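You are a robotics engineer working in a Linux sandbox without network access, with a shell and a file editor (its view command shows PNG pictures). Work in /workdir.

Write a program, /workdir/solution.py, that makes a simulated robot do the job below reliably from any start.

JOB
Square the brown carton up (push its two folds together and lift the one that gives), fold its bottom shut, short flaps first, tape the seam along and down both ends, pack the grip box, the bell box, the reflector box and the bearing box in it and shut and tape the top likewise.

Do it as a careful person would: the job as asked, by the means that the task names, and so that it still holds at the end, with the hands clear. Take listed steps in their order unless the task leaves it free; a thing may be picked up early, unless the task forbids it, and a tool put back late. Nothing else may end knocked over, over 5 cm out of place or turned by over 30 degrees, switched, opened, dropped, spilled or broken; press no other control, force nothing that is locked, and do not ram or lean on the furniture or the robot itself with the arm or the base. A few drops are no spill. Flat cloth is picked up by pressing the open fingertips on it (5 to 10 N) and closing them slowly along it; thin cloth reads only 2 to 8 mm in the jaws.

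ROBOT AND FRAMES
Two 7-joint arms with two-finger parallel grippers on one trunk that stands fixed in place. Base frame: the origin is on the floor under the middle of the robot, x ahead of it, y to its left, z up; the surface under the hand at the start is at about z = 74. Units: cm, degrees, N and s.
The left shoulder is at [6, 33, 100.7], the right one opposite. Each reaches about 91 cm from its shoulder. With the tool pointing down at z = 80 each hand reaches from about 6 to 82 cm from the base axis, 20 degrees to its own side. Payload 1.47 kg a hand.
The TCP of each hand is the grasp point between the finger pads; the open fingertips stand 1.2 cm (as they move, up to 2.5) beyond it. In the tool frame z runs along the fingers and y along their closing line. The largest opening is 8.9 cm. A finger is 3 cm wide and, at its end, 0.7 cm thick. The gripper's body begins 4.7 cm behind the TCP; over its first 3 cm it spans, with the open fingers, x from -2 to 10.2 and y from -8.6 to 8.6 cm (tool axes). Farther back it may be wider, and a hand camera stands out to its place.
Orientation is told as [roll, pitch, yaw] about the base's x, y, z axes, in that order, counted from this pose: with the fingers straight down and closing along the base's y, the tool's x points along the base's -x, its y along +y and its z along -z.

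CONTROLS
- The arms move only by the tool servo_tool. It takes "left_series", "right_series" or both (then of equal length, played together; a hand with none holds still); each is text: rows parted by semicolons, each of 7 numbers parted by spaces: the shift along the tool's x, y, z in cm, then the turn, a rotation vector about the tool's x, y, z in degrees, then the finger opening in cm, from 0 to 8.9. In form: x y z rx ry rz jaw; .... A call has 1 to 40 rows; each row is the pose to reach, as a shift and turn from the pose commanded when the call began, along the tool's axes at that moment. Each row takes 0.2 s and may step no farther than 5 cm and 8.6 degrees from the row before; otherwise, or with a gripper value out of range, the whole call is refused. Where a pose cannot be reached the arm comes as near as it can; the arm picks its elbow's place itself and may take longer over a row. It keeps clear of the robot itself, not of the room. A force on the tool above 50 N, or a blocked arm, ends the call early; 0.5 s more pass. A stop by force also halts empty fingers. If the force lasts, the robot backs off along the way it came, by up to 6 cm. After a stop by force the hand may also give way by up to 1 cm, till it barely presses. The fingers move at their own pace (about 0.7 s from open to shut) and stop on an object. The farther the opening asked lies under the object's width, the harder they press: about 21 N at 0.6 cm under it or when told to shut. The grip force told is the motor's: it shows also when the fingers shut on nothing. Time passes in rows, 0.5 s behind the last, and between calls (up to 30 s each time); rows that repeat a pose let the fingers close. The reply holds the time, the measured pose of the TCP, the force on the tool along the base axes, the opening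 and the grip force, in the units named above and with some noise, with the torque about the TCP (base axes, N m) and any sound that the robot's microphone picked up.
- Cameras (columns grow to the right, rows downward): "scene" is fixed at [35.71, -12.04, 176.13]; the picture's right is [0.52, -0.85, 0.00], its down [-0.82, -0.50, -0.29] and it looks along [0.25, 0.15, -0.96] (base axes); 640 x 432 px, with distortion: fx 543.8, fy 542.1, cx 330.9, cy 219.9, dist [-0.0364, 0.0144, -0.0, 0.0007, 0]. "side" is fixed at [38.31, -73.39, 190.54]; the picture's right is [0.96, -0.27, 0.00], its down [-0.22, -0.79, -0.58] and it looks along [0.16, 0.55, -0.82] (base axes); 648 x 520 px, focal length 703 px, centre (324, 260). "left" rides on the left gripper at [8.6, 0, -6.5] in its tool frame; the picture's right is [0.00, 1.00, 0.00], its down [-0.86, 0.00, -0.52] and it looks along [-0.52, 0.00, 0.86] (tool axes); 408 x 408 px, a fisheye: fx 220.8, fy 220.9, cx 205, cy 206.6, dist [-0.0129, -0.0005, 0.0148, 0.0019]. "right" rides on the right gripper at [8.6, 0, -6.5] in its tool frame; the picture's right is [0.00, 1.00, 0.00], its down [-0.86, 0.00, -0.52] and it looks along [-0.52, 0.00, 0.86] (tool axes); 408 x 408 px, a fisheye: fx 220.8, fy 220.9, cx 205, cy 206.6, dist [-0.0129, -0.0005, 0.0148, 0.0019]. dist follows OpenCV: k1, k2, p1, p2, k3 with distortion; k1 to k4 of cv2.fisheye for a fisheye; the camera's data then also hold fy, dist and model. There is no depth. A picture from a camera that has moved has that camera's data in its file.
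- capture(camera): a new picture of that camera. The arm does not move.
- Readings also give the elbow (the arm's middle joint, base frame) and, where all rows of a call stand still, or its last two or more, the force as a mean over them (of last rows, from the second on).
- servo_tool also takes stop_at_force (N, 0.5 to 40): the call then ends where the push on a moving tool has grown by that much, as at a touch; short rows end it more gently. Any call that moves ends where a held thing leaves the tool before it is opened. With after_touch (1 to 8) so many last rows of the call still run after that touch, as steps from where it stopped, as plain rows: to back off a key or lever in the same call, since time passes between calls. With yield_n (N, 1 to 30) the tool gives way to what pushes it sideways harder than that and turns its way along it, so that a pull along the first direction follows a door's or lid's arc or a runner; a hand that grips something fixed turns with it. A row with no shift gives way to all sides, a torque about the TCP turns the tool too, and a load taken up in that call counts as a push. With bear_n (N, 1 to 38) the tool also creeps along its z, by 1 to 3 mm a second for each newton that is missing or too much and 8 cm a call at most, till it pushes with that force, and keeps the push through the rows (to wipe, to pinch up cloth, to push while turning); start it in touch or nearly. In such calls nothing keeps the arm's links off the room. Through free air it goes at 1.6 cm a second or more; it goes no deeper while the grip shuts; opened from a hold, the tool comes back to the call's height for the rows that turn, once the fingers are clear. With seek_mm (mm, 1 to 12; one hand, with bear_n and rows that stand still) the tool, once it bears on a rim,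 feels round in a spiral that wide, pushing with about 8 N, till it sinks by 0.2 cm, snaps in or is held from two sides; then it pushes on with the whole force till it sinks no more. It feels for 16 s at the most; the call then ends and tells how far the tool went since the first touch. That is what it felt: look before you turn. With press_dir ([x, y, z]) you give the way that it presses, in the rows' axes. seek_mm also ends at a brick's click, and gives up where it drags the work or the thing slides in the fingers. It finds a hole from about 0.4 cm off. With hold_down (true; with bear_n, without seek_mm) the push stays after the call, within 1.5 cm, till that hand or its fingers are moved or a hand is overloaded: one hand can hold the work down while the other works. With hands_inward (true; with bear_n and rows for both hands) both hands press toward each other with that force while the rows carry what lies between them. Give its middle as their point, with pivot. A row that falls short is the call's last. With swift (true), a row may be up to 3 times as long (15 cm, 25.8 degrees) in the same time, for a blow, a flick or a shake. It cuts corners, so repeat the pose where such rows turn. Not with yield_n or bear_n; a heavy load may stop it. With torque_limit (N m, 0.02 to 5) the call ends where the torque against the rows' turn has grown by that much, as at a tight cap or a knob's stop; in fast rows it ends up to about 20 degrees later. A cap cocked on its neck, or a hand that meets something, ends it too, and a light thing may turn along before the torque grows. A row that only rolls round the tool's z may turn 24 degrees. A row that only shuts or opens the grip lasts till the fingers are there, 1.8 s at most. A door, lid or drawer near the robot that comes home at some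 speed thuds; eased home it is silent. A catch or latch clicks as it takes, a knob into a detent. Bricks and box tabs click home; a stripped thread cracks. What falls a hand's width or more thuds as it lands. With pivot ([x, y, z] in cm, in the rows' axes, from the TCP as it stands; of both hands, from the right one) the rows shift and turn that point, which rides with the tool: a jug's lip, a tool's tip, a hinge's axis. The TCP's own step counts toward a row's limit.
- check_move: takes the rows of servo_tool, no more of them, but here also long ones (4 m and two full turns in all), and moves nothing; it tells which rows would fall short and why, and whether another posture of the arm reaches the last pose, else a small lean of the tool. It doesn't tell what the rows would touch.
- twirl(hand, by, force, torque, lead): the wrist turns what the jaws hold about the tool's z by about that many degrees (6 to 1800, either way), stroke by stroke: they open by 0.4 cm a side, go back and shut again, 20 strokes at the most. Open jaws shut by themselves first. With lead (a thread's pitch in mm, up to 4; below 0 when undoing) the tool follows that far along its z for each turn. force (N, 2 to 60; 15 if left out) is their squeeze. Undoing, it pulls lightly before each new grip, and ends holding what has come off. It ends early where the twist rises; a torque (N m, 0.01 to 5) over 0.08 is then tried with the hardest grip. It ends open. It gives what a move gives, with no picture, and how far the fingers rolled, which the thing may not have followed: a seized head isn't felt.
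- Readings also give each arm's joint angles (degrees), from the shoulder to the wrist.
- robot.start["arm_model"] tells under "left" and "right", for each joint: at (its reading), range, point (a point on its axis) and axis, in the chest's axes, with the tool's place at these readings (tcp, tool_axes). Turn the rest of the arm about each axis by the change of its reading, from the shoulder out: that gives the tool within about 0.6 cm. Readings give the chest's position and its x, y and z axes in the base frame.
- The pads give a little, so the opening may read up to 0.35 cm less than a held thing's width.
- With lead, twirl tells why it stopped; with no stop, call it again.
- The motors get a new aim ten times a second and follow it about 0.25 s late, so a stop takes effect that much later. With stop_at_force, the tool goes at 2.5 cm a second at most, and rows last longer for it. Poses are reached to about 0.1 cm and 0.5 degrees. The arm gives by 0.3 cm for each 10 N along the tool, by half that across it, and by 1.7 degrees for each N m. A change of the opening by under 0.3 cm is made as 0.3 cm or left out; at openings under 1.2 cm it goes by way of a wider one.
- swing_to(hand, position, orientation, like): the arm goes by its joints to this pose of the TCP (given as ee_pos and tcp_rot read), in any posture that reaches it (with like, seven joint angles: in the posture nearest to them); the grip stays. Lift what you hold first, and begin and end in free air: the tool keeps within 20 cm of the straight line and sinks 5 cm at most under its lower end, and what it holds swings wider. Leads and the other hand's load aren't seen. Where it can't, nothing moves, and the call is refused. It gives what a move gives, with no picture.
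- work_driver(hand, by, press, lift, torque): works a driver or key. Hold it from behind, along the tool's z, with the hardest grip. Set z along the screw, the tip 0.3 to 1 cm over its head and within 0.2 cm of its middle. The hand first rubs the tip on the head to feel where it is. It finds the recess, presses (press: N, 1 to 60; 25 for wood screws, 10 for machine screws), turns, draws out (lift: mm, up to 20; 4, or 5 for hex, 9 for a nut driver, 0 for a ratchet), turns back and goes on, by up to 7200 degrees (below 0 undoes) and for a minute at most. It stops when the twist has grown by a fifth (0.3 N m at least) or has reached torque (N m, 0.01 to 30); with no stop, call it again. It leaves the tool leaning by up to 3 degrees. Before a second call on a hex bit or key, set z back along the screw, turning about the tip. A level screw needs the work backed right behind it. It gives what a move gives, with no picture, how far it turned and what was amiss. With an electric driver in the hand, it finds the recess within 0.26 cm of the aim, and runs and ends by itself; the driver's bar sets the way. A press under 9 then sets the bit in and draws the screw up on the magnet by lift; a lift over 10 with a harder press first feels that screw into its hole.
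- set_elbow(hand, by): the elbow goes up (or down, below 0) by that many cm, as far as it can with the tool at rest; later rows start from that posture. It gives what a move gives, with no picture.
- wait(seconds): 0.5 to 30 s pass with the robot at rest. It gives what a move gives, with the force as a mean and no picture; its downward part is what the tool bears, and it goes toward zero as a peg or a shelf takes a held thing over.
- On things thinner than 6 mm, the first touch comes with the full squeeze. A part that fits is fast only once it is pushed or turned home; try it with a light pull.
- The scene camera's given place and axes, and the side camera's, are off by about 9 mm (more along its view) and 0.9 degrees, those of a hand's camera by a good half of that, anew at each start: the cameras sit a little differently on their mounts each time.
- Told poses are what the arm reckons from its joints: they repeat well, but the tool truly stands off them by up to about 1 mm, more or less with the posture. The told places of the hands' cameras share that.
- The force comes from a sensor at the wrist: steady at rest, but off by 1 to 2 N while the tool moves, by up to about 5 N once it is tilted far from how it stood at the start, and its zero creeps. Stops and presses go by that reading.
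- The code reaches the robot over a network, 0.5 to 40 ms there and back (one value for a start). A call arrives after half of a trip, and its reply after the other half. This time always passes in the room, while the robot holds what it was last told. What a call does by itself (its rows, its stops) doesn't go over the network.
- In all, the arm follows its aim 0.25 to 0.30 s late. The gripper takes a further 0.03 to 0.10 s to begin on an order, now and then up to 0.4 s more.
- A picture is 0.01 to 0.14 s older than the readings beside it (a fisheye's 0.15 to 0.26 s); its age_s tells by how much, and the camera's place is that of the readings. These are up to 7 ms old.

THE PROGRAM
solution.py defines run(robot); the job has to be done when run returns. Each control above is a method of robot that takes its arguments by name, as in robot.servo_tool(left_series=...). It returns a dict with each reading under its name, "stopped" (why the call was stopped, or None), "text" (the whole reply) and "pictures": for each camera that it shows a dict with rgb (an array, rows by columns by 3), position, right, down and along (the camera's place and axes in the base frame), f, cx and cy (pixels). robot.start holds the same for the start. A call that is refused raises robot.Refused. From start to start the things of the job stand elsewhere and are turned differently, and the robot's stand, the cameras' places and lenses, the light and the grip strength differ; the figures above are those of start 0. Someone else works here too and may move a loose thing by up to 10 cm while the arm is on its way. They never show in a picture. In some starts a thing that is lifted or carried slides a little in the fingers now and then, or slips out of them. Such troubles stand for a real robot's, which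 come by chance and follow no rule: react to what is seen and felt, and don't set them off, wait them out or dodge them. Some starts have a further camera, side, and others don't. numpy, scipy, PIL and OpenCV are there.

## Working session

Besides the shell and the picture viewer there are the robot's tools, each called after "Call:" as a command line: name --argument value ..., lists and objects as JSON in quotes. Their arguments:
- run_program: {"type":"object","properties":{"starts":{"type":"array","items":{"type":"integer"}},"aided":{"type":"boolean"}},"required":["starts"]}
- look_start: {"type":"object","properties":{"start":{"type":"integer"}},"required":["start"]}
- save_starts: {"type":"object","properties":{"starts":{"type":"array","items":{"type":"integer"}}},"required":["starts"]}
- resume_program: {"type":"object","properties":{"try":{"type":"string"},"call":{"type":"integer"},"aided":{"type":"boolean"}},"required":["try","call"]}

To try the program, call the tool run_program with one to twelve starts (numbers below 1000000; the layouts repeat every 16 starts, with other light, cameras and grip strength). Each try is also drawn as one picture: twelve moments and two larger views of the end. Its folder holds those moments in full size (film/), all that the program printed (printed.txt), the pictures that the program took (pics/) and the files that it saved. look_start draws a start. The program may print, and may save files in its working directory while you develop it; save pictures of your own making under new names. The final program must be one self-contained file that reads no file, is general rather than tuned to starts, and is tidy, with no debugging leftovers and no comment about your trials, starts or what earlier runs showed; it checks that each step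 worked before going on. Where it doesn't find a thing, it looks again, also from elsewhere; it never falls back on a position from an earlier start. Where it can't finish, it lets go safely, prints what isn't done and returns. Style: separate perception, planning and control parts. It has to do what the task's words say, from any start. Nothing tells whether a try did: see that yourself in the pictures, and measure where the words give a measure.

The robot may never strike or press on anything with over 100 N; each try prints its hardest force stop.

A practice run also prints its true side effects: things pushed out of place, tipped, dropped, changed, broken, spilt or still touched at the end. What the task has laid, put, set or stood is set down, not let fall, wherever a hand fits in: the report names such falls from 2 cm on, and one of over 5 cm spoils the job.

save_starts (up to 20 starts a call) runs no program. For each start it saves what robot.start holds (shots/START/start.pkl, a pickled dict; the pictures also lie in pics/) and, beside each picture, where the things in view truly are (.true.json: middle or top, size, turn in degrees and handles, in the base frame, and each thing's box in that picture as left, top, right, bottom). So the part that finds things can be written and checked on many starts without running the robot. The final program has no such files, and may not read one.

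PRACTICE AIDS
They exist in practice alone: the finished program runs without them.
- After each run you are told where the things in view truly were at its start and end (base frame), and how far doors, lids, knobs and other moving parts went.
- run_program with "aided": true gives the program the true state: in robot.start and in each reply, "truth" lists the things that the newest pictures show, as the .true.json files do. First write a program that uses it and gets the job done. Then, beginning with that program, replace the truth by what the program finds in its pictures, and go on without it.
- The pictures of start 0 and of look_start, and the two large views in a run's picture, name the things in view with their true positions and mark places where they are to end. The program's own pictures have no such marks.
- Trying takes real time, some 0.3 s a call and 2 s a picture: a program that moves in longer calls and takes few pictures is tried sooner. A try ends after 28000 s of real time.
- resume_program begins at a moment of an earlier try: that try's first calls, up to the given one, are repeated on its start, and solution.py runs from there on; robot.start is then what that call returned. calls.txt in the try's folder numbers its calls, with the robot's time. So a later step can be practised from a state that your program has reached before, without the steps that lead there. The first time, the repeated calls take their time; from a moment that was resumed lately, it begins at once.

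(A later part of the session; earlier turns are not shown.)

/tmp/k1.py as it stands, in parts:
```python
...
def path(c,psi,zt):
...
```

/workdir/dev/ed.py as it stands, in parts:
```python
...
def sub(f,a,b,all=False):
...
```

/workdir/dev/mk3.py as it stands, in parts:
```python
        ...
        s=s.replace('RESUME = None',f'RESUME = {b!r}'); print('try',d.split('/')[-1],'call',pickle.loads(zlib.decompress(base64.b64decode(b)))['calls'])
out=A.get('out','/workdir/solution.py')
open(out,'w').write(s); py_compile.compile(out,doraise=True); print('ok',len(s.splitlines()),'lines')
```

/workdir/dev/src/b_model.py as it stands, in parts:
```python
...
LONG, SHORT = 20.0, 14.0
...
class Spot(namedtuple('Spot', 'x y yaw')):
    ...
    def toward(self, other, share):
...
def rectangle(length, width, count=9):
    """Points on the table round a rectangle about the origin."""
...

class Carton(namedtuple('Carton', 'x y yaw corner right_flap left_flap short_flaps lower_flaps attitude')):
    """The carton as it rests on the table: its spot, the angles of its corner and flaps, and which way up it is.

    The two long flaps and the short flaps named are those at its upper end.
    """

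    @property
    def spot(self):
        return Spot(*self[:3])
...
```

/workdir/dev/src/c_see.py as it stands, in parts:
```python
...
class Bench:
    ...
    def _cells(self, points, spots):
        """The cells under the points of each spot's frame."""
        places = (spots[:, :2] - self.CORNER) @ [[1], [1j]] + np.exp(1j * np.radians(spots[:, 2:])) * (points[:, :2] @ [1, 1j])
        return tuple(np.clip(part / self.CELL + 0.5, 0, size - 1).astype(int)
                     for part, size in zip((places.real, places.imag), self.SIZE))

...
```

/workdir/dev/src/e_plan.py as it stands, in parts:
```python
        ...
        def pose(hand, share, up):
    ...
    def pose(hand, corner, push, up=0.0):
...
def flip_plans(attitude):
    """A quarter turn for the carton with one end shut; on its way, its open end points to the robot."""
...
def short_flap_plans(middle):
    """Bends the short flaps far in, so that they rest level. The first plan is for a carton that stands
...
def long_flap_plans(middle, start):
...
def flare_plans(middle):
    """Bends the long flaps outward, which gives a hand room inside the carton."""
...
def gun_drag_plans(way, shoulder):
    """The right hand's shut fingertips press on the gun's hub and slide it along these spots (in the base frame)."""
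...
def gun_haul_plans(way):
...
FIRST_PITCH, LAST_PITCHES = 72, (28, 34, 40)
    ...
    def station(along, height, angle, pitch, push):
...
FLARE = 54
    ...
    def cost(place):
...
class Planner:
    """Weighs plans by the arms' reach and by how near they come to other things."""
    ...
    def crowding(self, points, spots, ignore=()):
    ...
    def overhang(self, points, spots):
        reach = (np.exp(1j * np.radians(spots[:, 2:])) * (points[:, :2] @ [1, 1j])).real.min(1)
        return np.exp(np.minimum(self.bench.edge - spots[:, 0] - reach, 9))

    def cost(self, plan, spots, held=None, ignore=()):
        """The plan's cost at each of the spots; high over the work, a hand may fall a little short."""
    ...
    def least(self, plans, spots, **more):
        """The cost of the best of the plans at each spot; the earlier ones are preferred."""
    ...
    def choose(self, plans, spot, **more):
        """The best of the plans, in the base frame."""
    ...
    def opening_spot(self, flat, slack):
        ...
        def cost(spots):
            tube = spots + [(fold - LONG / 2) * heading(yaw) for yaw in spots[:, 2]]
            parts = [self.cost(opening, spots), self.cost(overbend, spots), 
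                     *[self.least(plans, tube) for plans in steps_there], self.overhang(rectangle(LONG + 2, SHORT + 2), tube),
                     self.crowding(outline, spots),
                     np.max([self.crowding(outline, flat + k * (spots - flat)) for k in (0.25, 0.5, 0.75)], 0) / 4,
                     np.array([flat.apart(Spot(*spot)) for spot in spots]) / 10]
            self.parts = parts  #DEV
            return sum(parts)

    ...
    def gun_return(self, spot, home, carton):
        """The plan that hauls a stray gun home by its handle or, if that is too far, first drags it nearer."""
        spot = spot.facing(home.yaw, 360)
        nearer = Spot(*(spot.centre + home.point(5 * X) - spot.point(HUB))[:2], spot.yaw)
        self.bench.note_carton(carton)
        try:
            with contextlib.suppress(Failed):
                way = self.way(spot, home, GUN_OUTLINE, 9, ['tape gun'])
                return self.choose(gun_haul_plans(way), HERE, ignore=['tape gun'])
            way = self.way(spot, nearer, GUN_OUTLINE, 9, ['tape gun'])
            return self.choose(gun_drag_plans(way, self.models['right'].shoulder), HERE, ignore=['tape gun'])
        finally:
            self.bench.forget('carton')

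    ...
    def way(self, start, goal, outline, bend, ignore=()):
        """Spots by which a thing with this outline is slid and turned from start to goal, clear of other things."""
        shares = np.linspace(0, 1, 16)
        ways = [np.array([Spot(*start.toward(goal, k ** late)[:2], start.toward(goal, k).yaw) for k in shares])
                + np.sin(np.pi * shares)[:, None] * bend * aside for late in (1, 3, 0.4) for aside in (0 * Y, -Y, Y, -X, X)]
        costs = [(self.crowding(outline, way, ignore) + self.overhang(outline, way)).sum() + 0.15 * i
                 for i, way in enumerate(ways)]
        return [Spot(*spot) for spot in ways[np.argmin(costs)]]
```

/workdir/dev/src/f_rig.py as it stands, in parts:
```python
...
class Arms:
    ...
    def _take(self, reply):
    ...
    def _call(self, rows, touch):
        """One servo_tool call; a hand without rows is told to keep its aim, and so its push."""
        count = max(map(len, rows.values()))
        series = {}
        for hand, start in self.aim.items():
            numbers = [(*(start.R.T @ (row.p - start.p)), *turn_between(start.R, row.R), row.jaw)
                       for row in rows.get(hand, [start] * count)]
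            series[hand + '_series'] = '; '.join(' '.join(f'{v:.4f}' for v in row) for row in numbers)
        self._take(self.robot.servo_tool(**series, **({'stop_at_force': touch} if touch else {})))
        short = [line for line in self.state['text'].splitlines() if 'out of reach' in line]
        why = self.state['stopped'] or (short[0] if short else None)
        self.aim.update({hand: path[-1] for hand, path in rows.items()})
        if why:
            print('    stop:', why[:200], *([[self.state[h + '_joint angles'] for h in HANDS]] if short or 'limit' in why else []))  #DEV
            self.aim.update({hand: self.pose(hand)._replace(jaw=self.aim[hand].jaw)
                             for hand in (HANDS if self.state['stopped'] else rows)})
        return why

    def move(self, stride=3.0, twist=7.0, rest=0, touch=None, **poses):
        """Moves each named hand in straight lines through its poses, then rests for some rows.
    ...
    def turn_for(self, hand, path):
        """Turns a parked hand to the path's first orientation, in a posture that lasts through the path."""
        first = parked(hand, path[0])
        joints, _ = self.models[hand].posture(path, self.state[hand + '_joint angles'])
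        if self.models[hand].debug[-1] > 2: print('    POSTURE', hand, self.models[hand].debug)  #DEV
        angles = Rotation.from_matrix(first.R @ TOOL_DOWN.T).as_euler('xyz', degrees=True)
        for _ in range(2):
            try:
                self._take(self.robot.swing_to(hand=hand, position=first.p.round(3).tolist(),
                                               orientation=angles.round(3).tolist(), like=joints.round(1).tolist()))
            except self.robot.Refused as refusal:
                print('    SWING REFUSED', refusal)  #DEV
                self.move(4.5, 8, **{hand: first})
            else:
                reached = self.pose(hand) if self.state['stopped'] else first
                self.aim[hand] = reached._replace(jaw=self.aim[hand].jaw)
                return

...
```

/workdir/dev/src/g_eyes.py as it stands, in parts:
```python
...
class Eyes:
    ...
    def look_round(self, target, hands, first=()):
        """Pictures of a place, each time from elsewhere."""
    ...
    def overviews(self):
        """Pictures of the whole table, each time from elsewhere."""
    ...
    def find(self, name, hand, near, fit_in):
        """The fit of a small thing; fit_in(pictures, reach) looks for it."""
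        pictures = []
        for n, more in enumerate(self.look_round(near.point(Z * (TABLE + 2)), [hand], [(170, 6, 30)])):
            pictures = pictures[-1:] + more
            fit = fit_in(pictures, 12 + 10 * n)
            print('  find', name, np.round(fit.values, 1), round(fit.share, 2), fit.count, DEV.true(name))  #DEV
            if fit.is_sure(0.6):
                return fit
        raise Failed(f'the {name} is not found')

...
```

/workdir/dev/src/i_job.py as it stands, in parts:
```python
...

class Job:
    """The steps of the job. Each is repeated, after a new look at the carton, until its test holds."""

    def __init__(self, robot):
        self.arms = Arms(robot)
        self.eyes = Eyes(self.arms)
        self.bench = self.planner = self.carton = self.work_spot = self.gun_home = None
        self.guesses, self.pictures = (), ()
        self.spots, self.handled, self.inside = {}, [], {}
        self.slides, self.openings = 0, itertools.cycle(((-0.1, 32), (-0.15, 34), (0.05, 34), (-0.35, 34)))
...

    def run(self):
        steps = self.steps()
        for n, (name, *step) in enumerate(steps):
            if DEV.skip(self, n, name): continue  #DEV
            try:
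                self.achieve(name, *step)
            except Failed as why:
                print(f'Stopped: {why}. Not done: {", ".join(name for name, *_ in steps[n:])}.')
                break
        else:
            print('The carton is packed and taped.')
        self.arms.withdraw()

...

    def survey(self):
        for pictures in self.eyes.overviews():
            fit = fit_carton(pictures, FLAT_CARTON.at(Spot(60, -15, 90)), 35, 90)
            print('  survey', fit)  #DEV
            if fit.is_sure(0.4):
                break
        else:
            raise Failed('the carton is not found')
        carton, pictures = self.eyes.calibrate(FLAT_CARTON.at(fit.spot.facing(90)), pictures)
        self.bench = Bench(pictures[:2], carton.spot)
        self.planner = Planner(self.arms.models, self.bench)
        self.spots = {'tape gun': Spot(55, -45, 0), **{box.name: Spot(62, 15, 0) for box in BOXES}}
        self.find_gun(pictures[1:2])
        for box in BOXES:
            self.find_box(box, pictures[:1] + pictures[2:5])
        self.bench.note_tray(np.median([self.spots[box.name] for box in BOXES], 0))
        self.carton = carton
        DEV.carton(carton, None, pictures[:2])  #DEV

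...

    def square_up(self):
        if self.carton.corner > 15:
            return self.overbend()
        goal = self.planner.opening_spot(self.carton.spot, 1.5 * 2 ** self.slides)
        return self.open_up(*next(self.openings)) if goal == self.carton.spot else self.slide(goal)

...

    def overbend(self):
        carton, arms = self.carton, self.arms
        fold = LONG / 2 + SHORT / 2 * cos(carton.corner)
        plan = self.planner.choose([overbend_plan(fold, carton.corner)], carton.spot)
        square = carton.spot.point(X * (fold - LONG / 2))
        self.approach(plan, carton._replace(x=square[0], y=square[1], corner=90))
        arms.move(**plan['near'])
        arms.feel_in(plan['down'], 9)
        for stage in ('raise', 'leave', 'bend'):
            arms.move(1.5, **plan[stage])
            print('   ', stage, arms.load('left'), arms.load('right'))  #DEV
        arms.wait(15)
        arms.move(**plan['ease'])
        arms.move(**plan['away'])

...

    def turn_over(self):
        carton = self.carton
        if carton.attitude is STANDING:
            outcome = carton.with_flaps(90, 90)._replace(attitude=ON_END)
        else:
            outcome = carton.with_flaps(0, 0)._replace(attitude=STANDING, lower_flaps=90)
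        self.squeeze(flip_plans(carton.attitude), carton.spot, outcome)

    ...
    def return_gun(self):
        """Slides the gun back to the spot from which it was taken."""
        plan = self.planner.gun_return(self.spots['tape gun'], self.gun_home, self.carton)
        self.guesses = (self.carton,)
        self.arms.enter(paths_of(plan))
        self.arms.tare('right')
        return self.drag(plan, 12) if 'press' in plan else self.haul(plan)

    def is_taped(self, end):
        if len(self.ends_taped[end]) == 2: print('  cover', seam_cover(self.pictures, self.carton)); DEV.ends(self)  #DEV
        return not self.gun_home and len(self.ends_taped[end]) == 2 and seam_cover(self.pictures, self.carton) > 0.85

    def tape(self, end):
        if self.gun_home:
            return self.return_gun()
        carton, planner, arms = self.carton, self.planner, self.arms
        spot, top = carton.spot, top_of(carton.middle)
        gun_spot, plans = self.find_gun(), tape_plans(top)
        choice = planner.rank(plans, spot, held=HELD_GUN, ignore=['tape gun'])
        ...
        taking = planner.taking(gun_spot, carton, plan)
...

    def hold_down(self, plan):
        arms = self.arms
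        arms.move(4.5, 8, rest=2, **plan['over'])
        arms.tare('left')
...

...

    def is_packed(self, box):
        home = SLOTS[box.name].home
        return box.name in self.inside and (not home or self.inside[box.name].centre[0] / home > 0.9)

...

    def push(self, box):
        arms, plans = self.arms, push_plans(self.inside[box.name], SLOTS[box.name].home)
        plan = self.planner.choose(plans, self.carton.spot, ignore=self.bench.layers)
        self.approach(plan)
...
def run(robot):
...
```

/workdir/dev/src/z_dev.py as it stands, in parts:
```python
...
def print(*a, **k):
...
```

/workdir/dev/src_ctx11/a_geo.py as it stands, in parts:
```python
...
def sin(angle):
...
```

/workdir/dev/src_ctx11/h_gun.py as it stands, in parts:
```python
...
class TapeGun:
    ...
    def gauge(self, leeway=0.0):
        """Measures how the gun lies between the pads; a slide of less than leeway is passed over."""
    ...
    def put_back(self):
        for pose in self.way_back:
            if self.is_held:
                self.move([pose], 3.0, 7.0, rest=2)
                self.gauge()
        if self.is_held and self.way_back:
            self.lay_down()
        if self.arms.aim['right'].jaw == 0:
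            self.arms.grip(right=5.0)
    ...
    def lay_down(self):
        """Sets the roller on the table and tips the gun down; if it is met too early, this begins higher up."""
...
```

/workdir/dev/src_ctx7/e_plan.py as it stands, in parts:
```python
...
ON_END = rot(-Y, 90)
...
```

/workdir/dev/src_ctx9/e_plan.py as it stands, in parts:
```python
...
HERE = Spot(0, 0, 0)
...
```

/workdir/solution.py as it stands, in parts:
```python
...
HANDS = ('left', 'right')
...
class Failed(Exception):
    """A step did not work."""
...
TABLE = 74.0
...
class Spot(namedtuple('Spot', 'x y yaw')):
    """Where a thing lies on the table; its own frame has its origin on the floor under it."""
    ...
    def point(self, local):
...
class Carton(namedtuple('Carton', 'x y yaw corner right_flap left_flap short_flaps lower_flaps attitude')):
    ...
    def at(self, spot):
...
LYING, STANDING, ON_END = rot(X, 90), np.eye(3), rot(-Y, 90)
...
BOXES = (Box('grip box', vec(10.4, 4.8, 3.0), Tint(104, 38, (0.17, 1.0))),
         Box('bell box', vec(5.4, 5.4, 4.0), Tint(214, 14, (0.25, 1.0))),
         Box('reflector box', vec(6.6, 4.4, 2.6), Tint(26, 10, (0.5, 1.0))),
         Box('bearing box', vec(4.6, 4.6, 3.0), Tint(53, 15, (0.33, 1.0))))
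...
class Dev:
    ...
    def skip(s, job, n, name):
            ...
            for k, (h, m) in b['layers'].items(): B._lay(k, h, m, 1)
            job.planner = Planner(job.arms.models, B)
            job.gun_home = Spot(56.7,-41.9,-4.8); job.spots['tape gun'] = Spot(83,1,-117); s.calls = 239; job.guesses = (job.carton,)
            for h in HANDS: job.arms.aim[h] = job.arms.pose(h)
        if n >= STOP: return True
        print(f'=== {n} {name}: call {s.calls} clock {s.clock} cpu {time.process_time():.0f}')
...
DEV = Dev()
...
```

View /workdir/runs/052_start59/film.png

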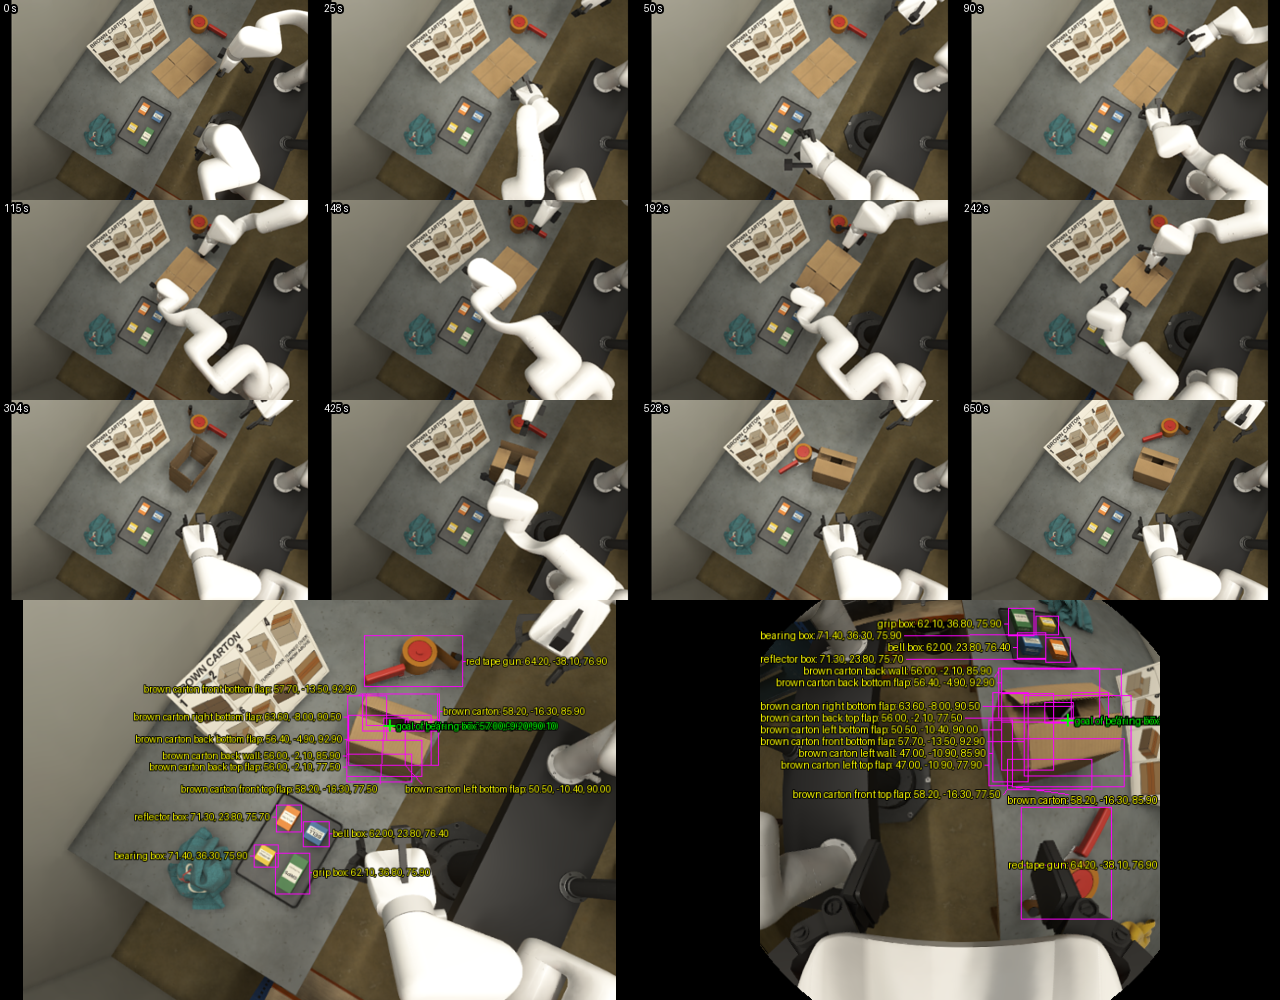

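```bash
cd /workdir; python - <<'E'
exec(open('/workdir/dev/ed.py').read())
sub('e_plan.py','''        """The plan that hauls a stray gun home by its handle or, if that is too far, first drags it nearer."""''',
'''        """The plan that hauls a stray gun home by its handle or, if that is too far, drags it nearer; and its goal."""''')
sub('e_plan.py','''return self.choose(gun_haul_plans(way), HERE, ignore=['tape gun'])''','''return self.choose(gun_haul_plans(way), HERE, ignore=['tape gun']), home''')
sub('e_plan.py','''            return self.choose(gun_drag_plans(way, self.models['right'].shoulder), HERE, ignore=['tape gun'])''','''            return self.choose(gun_drag_plans(way, self.models['right'].shoulder), HERE, ignore=['tape gun']), nearer''')
sub('i_job.py','''        plan = self.planner.gun_return(self.spots['tape gun'], self.gun_home, self.carton)
''','''        plan, self.spots['tape gun'] = self.planner.gun_return(self.spots['tape gun'], self.gun_home, self.carton)
''')
sub('g_eyes.py','''        pictures = []
        for n, more in enumerate(self.look_round(near.point(Z * (TABLE + 2)), [hand], [(170, 6, 30)])):
''','''        pictures, close_views = [], self.look_round(near.point(Z * (TABLE + 2)), [hand], [(170, 6, 30)])
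        for n, more in enumerate(itertools.chain(close_views, self.overviews())):
''')
E
cd /workdir; python dev/mk3.py from=051_start59:6 stop=7; python - <<'E'
s=open('/workdir/solution.py').read()
s=s.replace("            job.planner = Planner(job.arms.models, B)\n","            job.planner = Planner(job.arms.models, B)\n            job.gun_home = Spot(56.7,-41.9,-4.8); job.spots['tape gun'] = Spot(83,1,-117); s.calls = 239; job.guesses = (job.carton,)\n            for h in HANDS: job.arms.aim[h] = job.arms.pose(h)\n")
open('/workdir/solution.py','w').write(s)
E
```

```text
try 051_start59 call 187
ok 2433 lines
```

Call:
resume_program --try "051_start59" --call 238 --aided true

```text
start 59: the program ran to its end; ended at 834 s after 171 calls; force stops 0; side effects: none; picture: runs/053_start59/film.png
truly, at the start (base frame, cm): brown carton middle [65.8, -4.3, 74.2], turned -106.0 degrees; grip box middle [62.1, 36.8, 75.9], turned 0.0 degrees; brown carton inside top [61.8, -3.2, 81.3], turned -106.0 degrees; bell box middle [62.0, 23.8, 76.4], turned 0.0 degrees; reflector box middle [71.3, 23.8, 75.7], turned 0.0 degrees; bearing box middle [71.4, 36.3, 75.9], turned 0.0 degrees; brown carton back bottom flap middle [53.9, -15.4, 75.1], turned to 0.0 degrees (shut 90.0, open 0.0); brown carton front bottom flap middle [57.8, -2.0, 74.2], turned to 0.0 degrees (shut 90.0, open 0.0); brown carton back wall middle [61.9, -17.8, 75.1], turned to 178.0 degrees (shut 90.0, open 0.0); brown carton left bottom flap middle [59.0, 0.8, 74.8], turned to 0.0 degrees (shut 90.0, open 0.0); brown carton left wall middle [66.7, -1.4, 74.8], turned to 2.0 degrees (shut 90.0, open 0.0); brown carton back top flap middle [70.0, -20.1, 75.1], turned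 to 0.0 degrees (shut 90.0, open 0.0); brown carton front top flap middle [73.9, -6.7, 74.2], turned to 0.0 degrees (shut 90.0, open 0.0); brown carton left top flap middle [74.4, -3.7, 74.8], turned to 0.0 degrees (shut 90.0, open 0.0); red tape gun middle [65.8, -41.0, 76.9], turned -5.0 degrees; black spares tray middle [66.6, 31.3, 74.7], turned 0.0 degrees
truly, at the end (base frame, cm): brown carton middle [59.3, -16.2, 85.9], turned 11.0 degrees; grip box middle [62.1, 36.8, 75.9], turned 0.0 degrees; brown carton inside top [57.9, -9.1, 90.1], turned 11.0 degrees; bell box middle [62.0, 23.8, 76.4], turned 0.0 degrees; reflector box middle [71.3, 23.8, 75.7], turned 0.0 degrees; bearing box middle [71.4, 36.3, 75.9], turned 0.0 degrees; brown carton front bottom flap middle [58.6, -12.7, 90.7], turned to 90.4 degrees (shut 90.0, open 0.0); brown carton left bottom flap middle [51.3, -10.4, 90.0], turned to 95.7 degrees (shut 90.0, open 0.0); brown carton left wall middle [47.8, -11.2, 85.9], turned to 90.7 degrees (shut 90.0, open 0.0); brown carton back bottom flap middle [57.0, -5.6, 90.7], turned to 90.3 degrees (shut 90.0, open 0.0); brown carton back wall middle [56.2, -2.1, 85.9], turned to 89.3 degrees (shut 90.0, open 0.0); red tape gun middle [66.2, -40.9, 76.9], turned -5.0 degrees; brown carton front top flap middle [59.3, -16.1, 77.5], turned to 0.6 degrees (shut 90.0, open 0.0); brown carton right bottom flap middle [64.3, -7.9, 90.3], turned to 90.1 degrees (shut 90.0, open 0.0); brown carton left top flap middle [47.8, -11.2, 77.9], turned to -0.0 degrees (shut 90.0, open 0.0); brown carton back top flap middle [56.2, -2.1, 77.5], turned to 0.2 degrees (shut 90.0, open 0.0)
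truly, parts that move: brown carton back bottom flap turns from 90 (shut) to 0 (open) degrees: 0 at the start, 0 to 90.4 on the way, 90.3 at the end; brown carton front bottom flap turns from 90 (shut) to 0 (open) degrees: 0 at the start, 0 to 90.4 on the way, 90.4 at the end; brown carton back wall turns from 90 (shut) to 0 (open) degrees: 178 at the start, 89.2 to 178 on the way, 89.3 at the end; brown carton left bottom flap turns from 90 (shut) to 0 (open) degrees: 0 at the start, 0 to 95.8 on the way, 95.7 at the end; brown carton left wall turns from 90 (shut) to 0 (open) degrees: 2 at the start, 2 to 90.8 on the way, 90.7 at the end; brown carton back top flap turns from 90 (shut) to 0 (open) degrees: 0 at the start, -1.7 to 0.6 on the way, 0.2 at the end; brown carton front top flap turns from 90 (shut) to 0 (open) degrees: 0 at the start, 0 to 1.6 on the way, 0.6 at the end; brown carton left top flap turns from 90 (shut) to 0 (open) degrees: 0 at the start, 0 to 0 on the way, -0 at the end
The carton is packed and taped.
```

```bash
cd /workdir; grep -v "roll\|press\|  slip" runs/053_start59/log.txt | cut -c1-170 | head -60
```

```text
=== 6 tape the bottom: call 239 clock 557.1 cpu 0
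  carton
     [ 57.9  -9.1 192.   91.3  51.9  52.1] 0.90 213
     TRUE [57.6, -9.1, 90.1] 12.0 bbf=52 btf=-1 bw=91 fbf=53 ftf=1 lbf=96 ltf=-0 lw=89 rbf=88 rw=89
  find tape gun [  82.8    1.  -116.9] 0.94 118 TRUE [82.6, 1.0, 76.9] -117.0 tilt 0
  costs [ 42568.   42568.1 133612.1 133612.2] chose None 100
  costs [1462.9   19.7 1463.1  170.8   20.4  239.4  897.5 1453.8 1453.9] chose 1 19.7
    slid [-0.1  0.1  0.1] [ 1.5 -4.  12.3] [-0.34  0.46 -0.02]
  carton
     [ 57.9  -9.1 192.1  91.2  51.8  52.6] 0.96 228
     TRUE [57.6, -9.1, 90.1] 12.0 bbf=52 btf=-1 bw=91 fbf=53 ftf=1 lbf=96 ltf=-0 lw=89 rbf=88 rtf=-0 rw=89
  find tape gun [  67.9  -30.2 -128.6] 0.97 122 TRUE [67.6, -30.1, 76.9] -129.0 tilt 0
  costs [0.  0.1 1.8 2.2] chose 0 0.0
    pinch 2.21
  carton
     [ 57.9  -9.1 192.1  91.3  52.   52.6] 0.96 228
     TRUE [57.6, -9.1, 90.1] 12.0 bbf=52 btf=-1 bw=91 fbf=53 ftf=1 lbf=96 ltf=-0 lw=89 rbf=88 rtf=-0 rw=89
  find tape gun [ 56.9 -41.9  -4.3] 0.96 132 TRUE [56.7, -41.9, 76.9] -5.0 tilt 0
  find tape gun [ 57.  -41.9  -4.3] 0.95 131 TRUE [56.7, -41.9, 76.9] -5.0 tilt 0
  costs [17.7  3.7  1.3] chose 2 1.3
  costs [0.  0.1 0.3 0.3 0.4 0.5] chose 0 0.0
  costs [0.  0.1 0.2] chose 0 0.0
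  costs [0.  0.1 0.2 0.3] chose 2 0.2
  confirm [-0.1 -0.   0. ] 0.95 114
  confirm [-0.1 -0.1 -0.1] 0.99 74
    stop: stopped in row 4 (left hand): the held thing left the tool; the commanded pose is now the measured one
    stop: stopped in row 4 (left hand): the held thing left the tool; the commanded pose is now the measured one
  laid 0 [-0.1 -0.3 -3.6]
  carton
     [ 57.9  -9.2 191.7  89.8  83.3  83.9] 0.96 242
     [ 57.9  -9.1 191.6  89.9  81.6  81.1] 0.96 220
     TRUE [57.9, -9.1, 90.1] 11.0 bbf=90 btf=0 bw=89 fbf=90 ftf=1 lbf=96 ltf=-0 lw=91 rbf=90 rtf=-0 rw=91
  find tape gun [ 57.  -41.9  -4.3] 0.96 131 TRUE [56.8, -41.9, 76.9] -5.0 tilt 0
  cover 1.0
The carton is packed and taped.
```

```bash
cd /workdir; cp -r dev/src dev/src_ctx12a; python - <<'E'
exec(open('/workdir/dev/ed.py').read())
# long lines, leftovers
sub('c_see.py','''        places = (spots[:, :2] - self.CORNER) @ [[1], [1j]] + np.exp(1j * np.radians(spots[:, 2:])) * (points[:, :2] @ [1, 1j])
''','''        places = on_table(points, spots) - complex(*self.CORNER)
''')
sub('b_model.py','''class Carton(namedtuple(''','''def on_table(points, spots):
    """Where the points of each spot's frame lie, seen from above, as complex numbers."""
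    return spots[:, :2] @ [[1], [1j]] + np.exp(1j * np.radians(spots[:, 2:])) * (points[:, :2] @ [1, 1j])


class Carton(namedtuple(''')
sub('e_plan.py','''        reach = (np.exp(1j * np.radians(spots[:, 2:])) * (points[:, :2] @ [1, 1j])).real.min(1)
        return np.exp(np.minimum(self.bench.edge - spots[:, 0] - reach, 9))
''','''        return np.exp(np.minimum(self.bench.edge - on_table(points, spots).real.min(1), 9))
''')
sub('e_plan.py','''        shares = np.linspace(0, 1, 16)
        ways = [np.array([Spot(*start.toward(goal, k ** late)[:2], start.toward(goal, k).yaw) for k in shares])
                + np.sin(np.pi * shares)[:, None] * bend * aside for late in (1, 3, 0.4) for aside in (0 * Y, -Y, Y, -X, X)]
''','''        shares = np.linspace(0, 1, 16)[:, None]
        ways = [start + shares ** [late, late, 1] * np.subtract(goal, start) + np.sin(np.pi * shares) * bend * aside
                for late in (1, 3, 0.4) for aside in (0 * Y, -Y, Y, -X, X)]
''')
sub('e_plan.py','''            parts = [self.cost(opening, spots), self.cost(overbend, spots), 
                     *[self.least(plans, tube) for plans in steps_there], self.overhang(rectangle(LONG + 2, SHORT + 2), tube),
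                     self.crowding(outline, spots),
''','''            parts = [self.cost(opening, spots), self.cost(overbend, spots),
                     *[self.least(plans, tube) for plans in steps_there],
                     self.overhang(rectangle(LONG + 2, SHORT + 2), tube), self.crowding(outline, spots),
''')
E
cd /workdir; python dev/mk3.py final out=/tmp/final.py; awk 'length>120{print FNR": "$0}' /tmp/final.py; grep -n " $" /tmp/final.py; grep -n "DEV\|debug" /tmp/final.py; python -m pyflakes /tmp/final.py 2>&1 | head; python - <<'E'
import ast,re,collections
s=open('/tmp/final.py').read(); t=ast.parse(s)
words=collections.Counter(re.findall(r'[A-Za-z_]\w*',s))
for n in ast.walk(t):
    if isinstance(n,(ast.FunctionDef,ast.ClassDef)) and words[n.name]<2: print('unused def',n.name)
    if isinstance(n,ast.Name) and isinstance(n.ctx,ast.Store) and words[n.id]<2: print('unused name',n.id,n.lineno)
    if isinstance(n,ast.Attribute) and isinstance(n.ctx,ast.Store) and words[n.attr]<2: print('unused attr',n.attr)
for f in ast.walk(t):
    if isinstance(f,ast.FunctionDef):
        st={n.id for n in ast.walk(f) if isinstance(n,ast.Name) and isinstance(n.ctx,ast.Store)}|{a.arg for a in f.args.args}
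        ld={n.id for n in ast.walk(f) if isinstance(n,ast.Name) and isinstance(n.ctx,ast.Load)}
        u=st-ld-{'_','self'}
        if u: print(f.name,u)
E
```

```text
ok 2293 lines
1174:     seam = [station(along, 0, 0, np.interp(along, (-4, 8), (FIRST_PITCH, last_pitch)), 6.5) for along in range(-2, 9, 2)]
1175:     edge = [station(along, 0, 0, last_pitch, 6.0) for along in (9, 11.8)] + [station(end + 0.9, -0.1, 90, last_pitch, 0)]
1271:         points = np.vstack([place.point(body), place.point(fingers), place._replace(x=slot.home or place.x).point(body)])
1415:         steps_there = [*flip_plans(STANDING), *flip_plans(ON_END), flare_plans(middles[1]), short_flap_plans(middles[1]),
python3.13: No module named pyflakes
likely_places {'score'}
```

```bash
cd /workdir; python - <<'E'
exec(open('/workdir/dev/ed.py').read())
sub('e_plan.py','''    seam = [station(along, 0, 0, np.interp(along, (-4, 8), (FIRST_PITCH, last_pitch)), 6.5) for along in range(-2, 9, 2)]
    edge = [station(along, 0, 0, last_pitch, 6.0) for along in (9, 11.8)] + [station(end + 0.9, -0.1, 90, last_pitch, 0)]
''','''    seam = [station(along, 0, 0, np.interp(along, (-4, 8), (FIRST_PITCH, last_pitch)), 6.5)
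            for along in range(-2, 9, 2)]
    edge = [station(along, 0, 0, last_pitch, 6.0) for along in (9, 11.8)]
    edge += [station(end + 0.9, -0.1, 90, last_pitch, 0)]
''')
sub('e_plan.py','''        points = np.vstack([place.point(body), place.point(fingers), place._replace(x=slot.home or place.x).point(body)])
''','''        home = place._replace(x=slot.home or place.x)
        points = np.vstack([place.point(body), place.point(fingers), home.point(body)])
''')
sub('e_plan.py','''        steps_there = [*flip_plans(STANDING), *flip_plans(ON_END), flare_plans(middles[1]), short_flap_plans(middles[1]),
                       long_flap_plans(middles[0], 0), long_flap_plans(middles[1], -FLARE),
''','''        steps_there = [*flip_plans(STANDING), *flip_plans(ON_END),
                       flare_plans(middles[1]), short_flap_plans(middles[1]),
                       long_flap_plans(middles[0], 0), long_flap_plans(middles[1], -FLARE),
''')
# refused calls count as failed steps
sub('f_rig.py','''        self._take(self.robot.servo_tool(**series, **({'stop_at_force': touch} if touch else {})))
''','''        try:
            self._take(self.robot.servo_tool(**series, **({'stop_at_force': touch} if touch else {})))
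        except self.robot.Refused as refusal:
            raise Failed(f'a move is refused ({refusal})') from refusal
''')
sub('f_rig.py','''            except self.robot.Refused as refusal:
                print('    SWING REFUSED', refusal)  #DEV
''','''            except self.robot.Refused:
                print('    SWING REFUSED')  #DEV
''')
# the gun is laid down even if a move on the way back falls short
sub('h_gun.py','''        for pose in self.way_back:
            if self.is_held:
                self.move([pose], 3.0, 7.0, rest=2)
                self.gauge()
        if self.is_held and self.way_back:
            self.lay_down()
''','''        """Goes back the way it came, lays the gun down and lets go, even if a move on that way ends early."""
        for pose in self.way_back:
            if self.is_held:
                with contextlib.suppress(Failed):
                    self.move([pose], 3.0, 7.0, rest=2)
                self.gauge()
        if self.is_held and self.way_back:
            with contextlib.suppress(Failed):
                self.lay_down()
''')
sub('i_job.py','''class Job:
''','''# The middles of the parts of the table that are searched first; nothing is done before a thing is seen.
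CARTON_AREA, GUN_AREA, BOX_AREA = Spot(60, -15, 90), Spot(55, -45, 0), Spot(62, 15, 0)


class Job:
''')
sub('i_job.py','FLAT_CARTON.at(Spot(60, -15, 90))','FLAT_CARTON.at(CARTON_AREA)')
sub('i_job.py',"{'tape gun': Spot(55, -45, 0), **{box.name: Spot(62, 15, 0) for box in BOXES}}","{'tape gun': GUN_AREA, **{box.name: BOX_AREA for box in BOXES}}")
sub('i_job.py','''    def run(self):
        steps = self.steps()
''','''    def run(self):
        """Takes the steps in their order; whatever ends the job, the hands are cleared and what is left is told."""
        steps = self.steps()
''')
sub('i_job.py','''            except Failed as why:
                print(f'Stopped: {why}.''','''            except Exception as why:
                if not isinstance(why, Failed): traceback.print_exc()  #DEV
                print(f'Stopped: {why}.''')
sub('i_job.py','''    def survey(self):
''','''    def survey(self):
        """Finds the carton, the gun and the boxes, and maps what else stands on the table."""
''')
sub('i_job.py','''    def square_up(self):
''','''    def square_up(self):
        """The next move toward a square carton: sliding it to where there is room, opening it or bending it further."""
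''')
sub('i_job.py','''    def overbend(self):
''','''    def overbend(self):
        """Bends the half open carton past square and holds it there, so that it stays square."""
''')
sub('i_job.py','''    def turn_over(self):
''','''    def turn_over(self):
        """One of the two quarter turns that bring the taped end underneath."""
''')
sub('i_job.py','''    def is_taped(self, end):
''','''    def is_taped(self, end):
        """Whether tape has run off the roll down both ends and is seen along the seam, and the gun is back."""
''')
sub('i_job.py','''    def tape(self, end):
''','''    def tape(self, end):
        """Takes the gun, tapes the seam at the carton's upper end and lays the gun down again."""
''')
sub('i_job.py','''    def hold_down(self, plan):
''','''    def hold_down(self, plan):
        """The left hand presses both long flaps flat."""
''')
sub('i_job.py','''    def is_packed(self, box):
''','''    def is_packed(self, box):
        """Whether the box is seen in the carton, and at its end of it if it belongs there."""
''')
sub('i_job.py','''    def push(self, box):
''','''    def push(self, box):
        """Pushes a box along the carton's floor to its end."""
''')
E
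cd /workdir; python dev/mk3.py final; awk 'length>120{print FNR": "$0}' solution.py; python - <<'E'
import sys; sys.path.insert(0,'/workdir')
import importlib.util, numpy as np
def load(p):
    sp=importlib.util.spec_from_file_location('m',p); m=importlib.util.module_from_spec(sp); sp.loader.exec_module(m); return m
m=load('/workdir/solution.py')
a,b=m.Spot(1,2,30),m.Spot(10,-5,100)
shares=np.linspace(0,1,16)
old=[np.array([m.Spot(*a.toward(b, k ** late)[:2], a.toward(b, k).yaw) for k in shares]) + np.sin(np.pi * shares)[:, None] * 3 * m.Y for late in (1,3,.4)]
sh=shares[:,None]
new=[a + sh ** [late, late, 1] * np.subtract(b, a) + np.sin(np.pi * sh) * 3 * m.Y for late in (1,3,.4)]
print(np.abs(np.array(old)-np.array(new)).max(), type(new[0]))
E
cat dev/st.py | head -40
```

```text
ok 2317 lines
0.0 <class 'numpy.ndarray'>
"""load(run, n) -> (job-like namespace) from a saved state; needs a non-resume solution.py"""
import glob,pickle,zlib,base64,types
exec(open('/workdir/solution.py').read())
def load(run,n):
    d=glob.glob(f'/workdir/runs/{run}*')[0]; b=pickle.loads(zlib.decompress(base64.b64decode(open(f'{d}/state_{n:02d}.txt').read())))
    tup = lambda c: c and Carton(*c[:8], {0: STANDING, 1: LYING, 2: ON_END}[c[8]])
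    B=Bench.__new__(Bench); B.ground = np.dstack([np.moveaxis(np.indices(B.SIZE), 0, -1) * B.CELL + B.CORNER, np.full(B.SIZE, TABLE)])
    B.edge, B.coloured, B.layers = b['edge'], b['coloured'], {}
    for k, (h, m) in b['layers'].items(): B._lay(k, h, m, 1)
    M={h:ArmModel(h,b['start']) for h in HANDS}
    return types.SimpleNamespace(b=b,carton=tup(b['carton']),bench=B,models=M,planner=Planner(M,B),spots={k:Spot(*v) for k,v in b['spots'].items()})
def shots(run):
    d=glob.glob(f'/workdir/runs/{run}*')[0]; S=[];f=open(d+'/shots.pkl','rb')
    while True:
        try:s=pickle.load(f)
        except EOFError:break
        s[2]['rgb']=cv2.imdecode(s[2]['rgb'],1)[...,::-1]; S.append(s)
    return S
def audit(J,plan,name='',ignore=(),held=None):
    out=[]
    for k,st in plan.items():
        for h,ps in st.items():
            sp=min(J.models[h].spare(q.p,q.R[:,2]) for q in ps)
            if sp<2: out.append(f'{k}/{h[0]} spare {sp:.1f}')
            for L in J.bench.layers:
                if L in ignore: continue
                cl=J.bench.clearance(swept(ps,held),np.zeros((1,3)),[x for x in J.bench.layers if x!=L])[0]
                if cl<1.5: out.append(f'{k}/{h[0]} {L} {cl:.1f}')
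    print(name,'; '.join(out))
```

```bash
cd /workdir; cp solution.py dev/final_A.py
```

```text
(no output)
```

Call:
run_program --starts '[80,81,82,83,84,85,86,87,88,89,90,91]'

```text
start 80: the program ran to its end; ended at 1349 s after 681 calls; force stops 0; side effects: none; picture: runs/054_start80/film.png
truly, at the start (base frame, cm): brown carton middle [63.5, -15.2, 74.2], turned -87.0 degrees; grip box middle [62.0, 15.3, 75.9], turned 177.0 degrees; brown carton inside top [59.3, -15.4, 81.3], turned -87.0 degrees; bell box middle [62.7, 28.3, 76.4], turned 177.0 degrees; reflector box middle [53.4, 28.8, 75.7], turned 177.0 degrees; bearing box middle [52.8, 16.3, 75.9], turned 177.0 degrees; brown carton left bottom flap middle [55.4, -12.6, 74.8], turned to 0.0 degrees (shut 90.0, open 0.0); brown carton front bottom flap middle [55.2, -15.6, 74.2], turned to 0.0 degrees (shut 90.0, open 0.0); brown carton back bottom flap middle [55.9, -29.6, 75.1], turned to 0.0 degrees (shut 90.0, open 0.0); brown carton left wall middle [63.4, -12.2, 74.8], turned to 2.0 degrees (shut 90.0, open 0.0); black spares tray middle [57.8, 21.1, 74.7], turned 177.0 degrees; brown carton back wall middle [64.2, -29.2, 75.1], turned to 178.0 degrees (shut 90.0, open 0.0); brown carton left top flap middle [71.4, -11.8, 74.8], turned to 0.0 degrees (shut 90.0, open 0.0); brown carton front top flap middle [71.9, -14.8, 74.2], turned to 0.0 degrees (shut 90.0, open 0.0); brown carton back top flap middle [72.6, -28.8, 75.1], turned to 0.0 degrees (shut 90.0, open 0.0)
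truly, at the end (base frame, cm): brown carton middle [56.4, -19.4, 79.0], turned -167.0 degrees; grip box middle [61.9, -11.0, 76.2], turned 13.0 degrees; brown carton inside top [54.8, -12.5, 74.8], turned -167.0 degrees; bell box middle [53.6, -9.3, 76.3], turned 104.0 degrees; reflector box middle [48.4, -17.3, 76.0], turned -164.0 degrees; bearing box middle [55.4, -15.4, 75.8], turned -167.0 degrees; brown carton front top flap middle [55.6, -16.0, 83.8], turned to 90.3 degrees (shut 90.0, open 0.0); brown carton right top flap middle [48.2, -14.0, 83.4], turned to 90.0 degrees (shut 90.0, open 0.0); red tape gun middle [62.1, -46.1, 76.9], turned 7.0 degrees; brown carton right wall middle [44.7, -14.9, 79.0], turned to 88.7 degrees (shut 90.0, open 0.0); brown carton back top flap middle [53.6, -9.0, 83.8], turned to 90.3 degrees (shut 90.0, open 0.0); brown carton left top flap middle [61.1, -11.0, 83.4], turned to 90.0 degrees (shut 90.0, open 0.0); black spares tray middle [57.8, 21.1, 74.7], turned 177.0 degrees; brown carton front bottom flap middle [55.6, -16.0, 74.2], turned to 90.0 degrees (shut 90.0, open 0.0); brown carton back wall middle [52.8, -5.5, 79.0], turned to 91.3 degrees (shut 90.0, open 0.0)
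truly, parts that move: brown carton left bottom flap turns from 90 (shut) to 0 (open) degrees: 0 at the start, 0 to 138.6 on the way, 89.7 at the end; brown carton front bottom flap turns from 90 (shut) to 0 (open) degrees: 0 at the start, 0 to 90.4 on the way, 90 at the end; brown carton back bottom flap turns from 90 (shut) to 0 (open) degrees: 0 at the start, 0 to 90.4 on the way, 90 at the end; brown carton left wall turns from 90 (shut) to 0 (open) degrees: 2 at the start, 2 to 135 on the way, 88.7 at the end; brown carton back wall turns from 90 (shut) to 0 (open) degrees: 178 at the start, 45 to 178 on the way, 91.3 at the end; brown carton left top flap turns from 90 (shut) to 0 (open) degrees: 0 at the start, 0 to 142.7 on the way, 90 at the end; brown carton front top flap turns from 90 (shut) to 0 (open) degrees: 0 at the start, -101.1 to 90.3 on the way, 90.3 at the end; brown carton back top flap turns from 90 (shut) to 0 (open) degrees: 0 at the start, -99.3 to 90.4 on the way, 90.3 at the end
Trying to square the carton up: the fold does not give.
Trying to pack the bearing box: a hand met something on its way in.
The carton is packed and taped.

start 81: the program ran to its end; ended at 1311 s after 653 calls; force stops 0; side effects: none; picture: runs/054_start81/film.png
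truly, at the start (base frame, cm): brown carton middle [61.7, -17.5, 74.2], turned -96.0 degrees; grip box middle [54.9, 6.0, 75.9], turned 91.0 degrees; brown carton inside top [57.5, -17.1, 81.3], turned -96.0 degrees; bell box middle [67.9, 6.3, 76.4], turned 91.0 degrees; reflector box middle [67.7, 15.6, 75.7], turned 91.0 degrees; bearing box middle [55.2, 15.3, 75.9], turned 91.0 degrees; brown carton back bottom flap middle [51.8, -30.5, 75.1], turned to 0.0 degrees (shut 90.0, open 0.0); brown carton back wall middle [60.1, -31.4, 75.1], turned to 178.0 degrees (shut 90.0, open 0.0); brown carton back top flap middle [68.5, -32.4, 75.1], turned to 0.0 degrees (shut 90.0, open 0.0); brown carton front bottom flap middle [53.4, -16.6, 74.2], turned to 0.0 degrees (shut 90.0, open 0.0); brown carton left bottom flap middle [54.1, -13.7, 74.8], turned to 0.0 degrees (shut 90.0, open 0.0); brown carton left wall middle [62.1, -14.6, 74.8], turned to 2.0 degrees (shut 90.0, open 0.0); brown carton front top flap middle [70.0, -18.5, 74.2], turned to 0.0 degrees (shut 90.0, open 0.0); brown carton left top flap middle [70.0, -15.4, 74.8], turned to 0.0 degrees (shut 90.0, open 0.0); black spares tray middle [60.3, 10.6, 74.7], turned 91.0 degrees; red tape gun middle [58.4, -55.3, 76.9], turned 0.0 degrees
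truly, at the end (base frame, cm): brown carton middle [56.2, -24.7, 79.0], turned -166.0 degrees; grip box middle [61.7, -16.4, 76.2], turned 15.0 degrees; brown carton inside top [54.5, -17.8, 74.8], turned -166.0 degrees; bell box middle [53.2, -14.6, 76.3], turned -76.0 degrees; reflector box middle [48.0, -22.8, 76.0], turned 16.0 degrees; bearing box middle [55.0, -20.9, 75.8], turned -76.0 degrees; brown carton front top flap middle [55.4, -21.3, 83.8], turned to 90.3 degrees (shut 90.0, open 0.0); brown carton right top flap middle [47.8, -19.3, 83.4], turned to 90.0 degrees (shut 90.0, open 0.0); brown carton right wall middle [44.4, -20.3, 79.0], turned to 88.1 degrees (shut 90.0, open 0.0); brown carton back top flap middle [53.2, -14.4, 83.8], turned to 90.3 degrees (shut 90.0, open 0.0); brown carton left top flap middle [60.7, -16.3, 83.4], turned to 90.0 degrees (shut 90.0, open 0.0); red tape gun middle [58.6, -55.0, 76.9], turned 0.0 degrees; brown carton front bottom flap middle [55.4, -21.3, 74.2], turned to 90.0 degrees (shut 90.0, open 0.0); brown carton back wall middle [52.4, -10.9, 79.0], turned to 91.9 degrees (shut 90.0, open 0.0); brown carton left wall middle [64.2, -15.4, 79.0], turned to 88.1 degrees (shut 90.0, open 0.0); brown carton back bottom flap middle [53.2, -14.4, 74.2], turned to 90.0 degrees (shut 90.0, open 0.0)
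truly, parts that move: brown carton back bottom flap turns from 90 (shut) to 0 (open) degrees: 0 at the start, 0 to 90.3 on the way, 90 at the end; brown carton back wall turns from 90 (shut) to 0 (open) degrees: 178 at the start, 45 to 178 on the way, 91.9 at the end; brown carton back top flap turns from 90 (shut) to 0 (open) degrees: 0 at the start, -99.8 to 90.3 on the way, 90.3 at the end; brown carton front bottom flap turns from 90 (shut) to 0 (open) degrees: 0 at the start, -0.2 to 90.3 on the way, 90 at the end; brown carton left bottom flap turns from 90 (shut) to 0 (open) degrees: 0 at the start, 0 to 146.7 on the way, 89.7 at the end; brown carton left wall turns from 90 (shut) to 0 (open) degrees: 2 at the start, 2 to 135 on the way, 88.1 at the end; brown carton front top flap turns from 90 (shut) to 0 (open) degrees: 0 at the start, -100 to 90.3 on the way, 90.3 at the end; brown carton left top flap turns from 90 (shut) to 0 (open) degrees: 0 at the start, 0 to 142.7 on the way, 90 at the end
Trying to pack the reflector box: it is not between the fingers.
The carton is packed and taped.

start 82: the program ran to its end; ended at 1300 s after 659 calls; force stops 0; side effects: none; picture: runs/054_start82/film.png
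truly, at the start (base frame, cm): brown carton middle [64.6, -4.3, 74.2], turned -72.0 degrees; grip box middle [57.1, 32.7, 75.9], turned 3.0 degrees; brown carton inside top [60.6, -5.6, 81.3], turned -72.0 degrees; bell box middle [57.8, 19.8, 76.4], turned 3.0 degrees; reflector box middle [67.1, 20.3, 75.7], turned 3.0 degrees; bearing box middle [66.4, 32.7, 75.9], turned 3.0 degrees; brown carton left bottom flap middle [56.1, -3.9, 74.8], turned to 0.0 degrees (shut 90.0, open 0.0); brown carton front bottom flap middle [56.6, -6.9, 74.2], turned to 0.0 degrees (shut 90.0, open 0.0); brown carton back bottom flap middle [60.9, -20.2, 75.1], turned to 0.0 degrees (shut 90.0, open 0.0); brown carton left wall middle [63.7, -1.5, 74.8], turned to 2.0 degrees (shut 90.0, open 0.0); brown carton back wall middle [68.9, -17.7, 75.1], turned to 178.0 degrees (shut 90.0, open 0.0); black spares tray middle [61.9, 27.5, 74.7], turned 3.0 degrees; brown carton left top flap middle [71.3, 1.0, 74.8], turned to 0.0 degrees (shut 90.0, open 0.0); brown carton front top flap middle [72.6, -1.8, 74.2], turned to 0.0 degrees (shut 90.0, open 0.0); brown carton back top flap middle [76.9, -15.1, 75.1], turned to 0.0 degrees (shut 90.0, open 0.0)
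truly, at the end (base frame, cm): brown carton middle [63.6, -10.1, 79.0], turned 177.0 degrees; grip box middle [71.3, -3.8, 76.2], turned -1.0 degrees; brown carton inside top [64.0, -2.9, 74.8], turned 177.0 degrees; bell box middle [63.8, 0.4, 76.3], turned -93.0 degrees; reflector box middle [56.4, -5.8, 76.0], turned -2.0 degrees; bearing box middle [63.8, -5.9, 75.8], turned -93.0 degrees; brown carton right top flap middle [57.2, -2.5, 83.4], turned to 90.0 degrees (shut 90.0, open 0.0); brown carton back top flap middle [63.7, 0.7, 83.8], turned to 90.3 degrees (shut 90.0, open 0.0); brown carton back wall middle [63.9, 4.3, 79.0], turned to 91.7 degrees (shut 90.0, open 0.0); brown carton right wall middle [53.6, -2.4, 79.0], turned to 88.3 degrees (shut 90.0, open 0.0); black spares tray middle [61.9, 27.5, 74.7], turned 3.0 degrees; red tape gun middle [72.6, -48.8, 76.9], turned 17.0 degrees; brown carton front top flap middle [63.8, -6.5, 83.8], turned to 90.3 degrees (shut 90.0, open 0.0)
truly, parts that move: brown carton left bottom flap turns from 90 (shut) to 0 (open) degrees: 0 at the start, 0 to 145.3 on the way, 89.7 at the end; brown carton front bottom flap turns from 90 (shut) to 0 (open) degrees: 0 at the start, 0 to 90.3 on the way, 90 at the end; brown carton back bottom flap turns from 90 (shut) to 0 (open) degrees: 0 at the start, 0 to 90.3 on the way, 90 at the end; brown carton left wall turns from 90 (shut) to 0 (open) degrees: 2 at the start, 2 to 135 on the way, 88.3 at the end; brown carton back wall turns from 90 (shut) to 0 (open) degrees: 178 at the start, 45 to 178 on the way, 91.7 at the end; brown carton left top flap turns from 90 (shut) to 0 (open) degrees: 0 at the start, 0 to 142.3 on the way, 90 at the end; brown carton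 front top flap turns from 90 (shut) to 0 (open) degrees: 0 at the start, -100 to 90.3 on the way, 90.3 at the end; brown carton back top flap turns from 90 (shut) to 0 (open) degrees: 0 at the start, -98.5 to 90.3 on the way, 90.3 at the end
Trying to square the carton up: the fold does not give.
The carton is packed and taped.

start 83: the program ran to its end; ended at 127 s after 73 calls; force stops 0; side effects: none; picture: runs/054_start83/film.png
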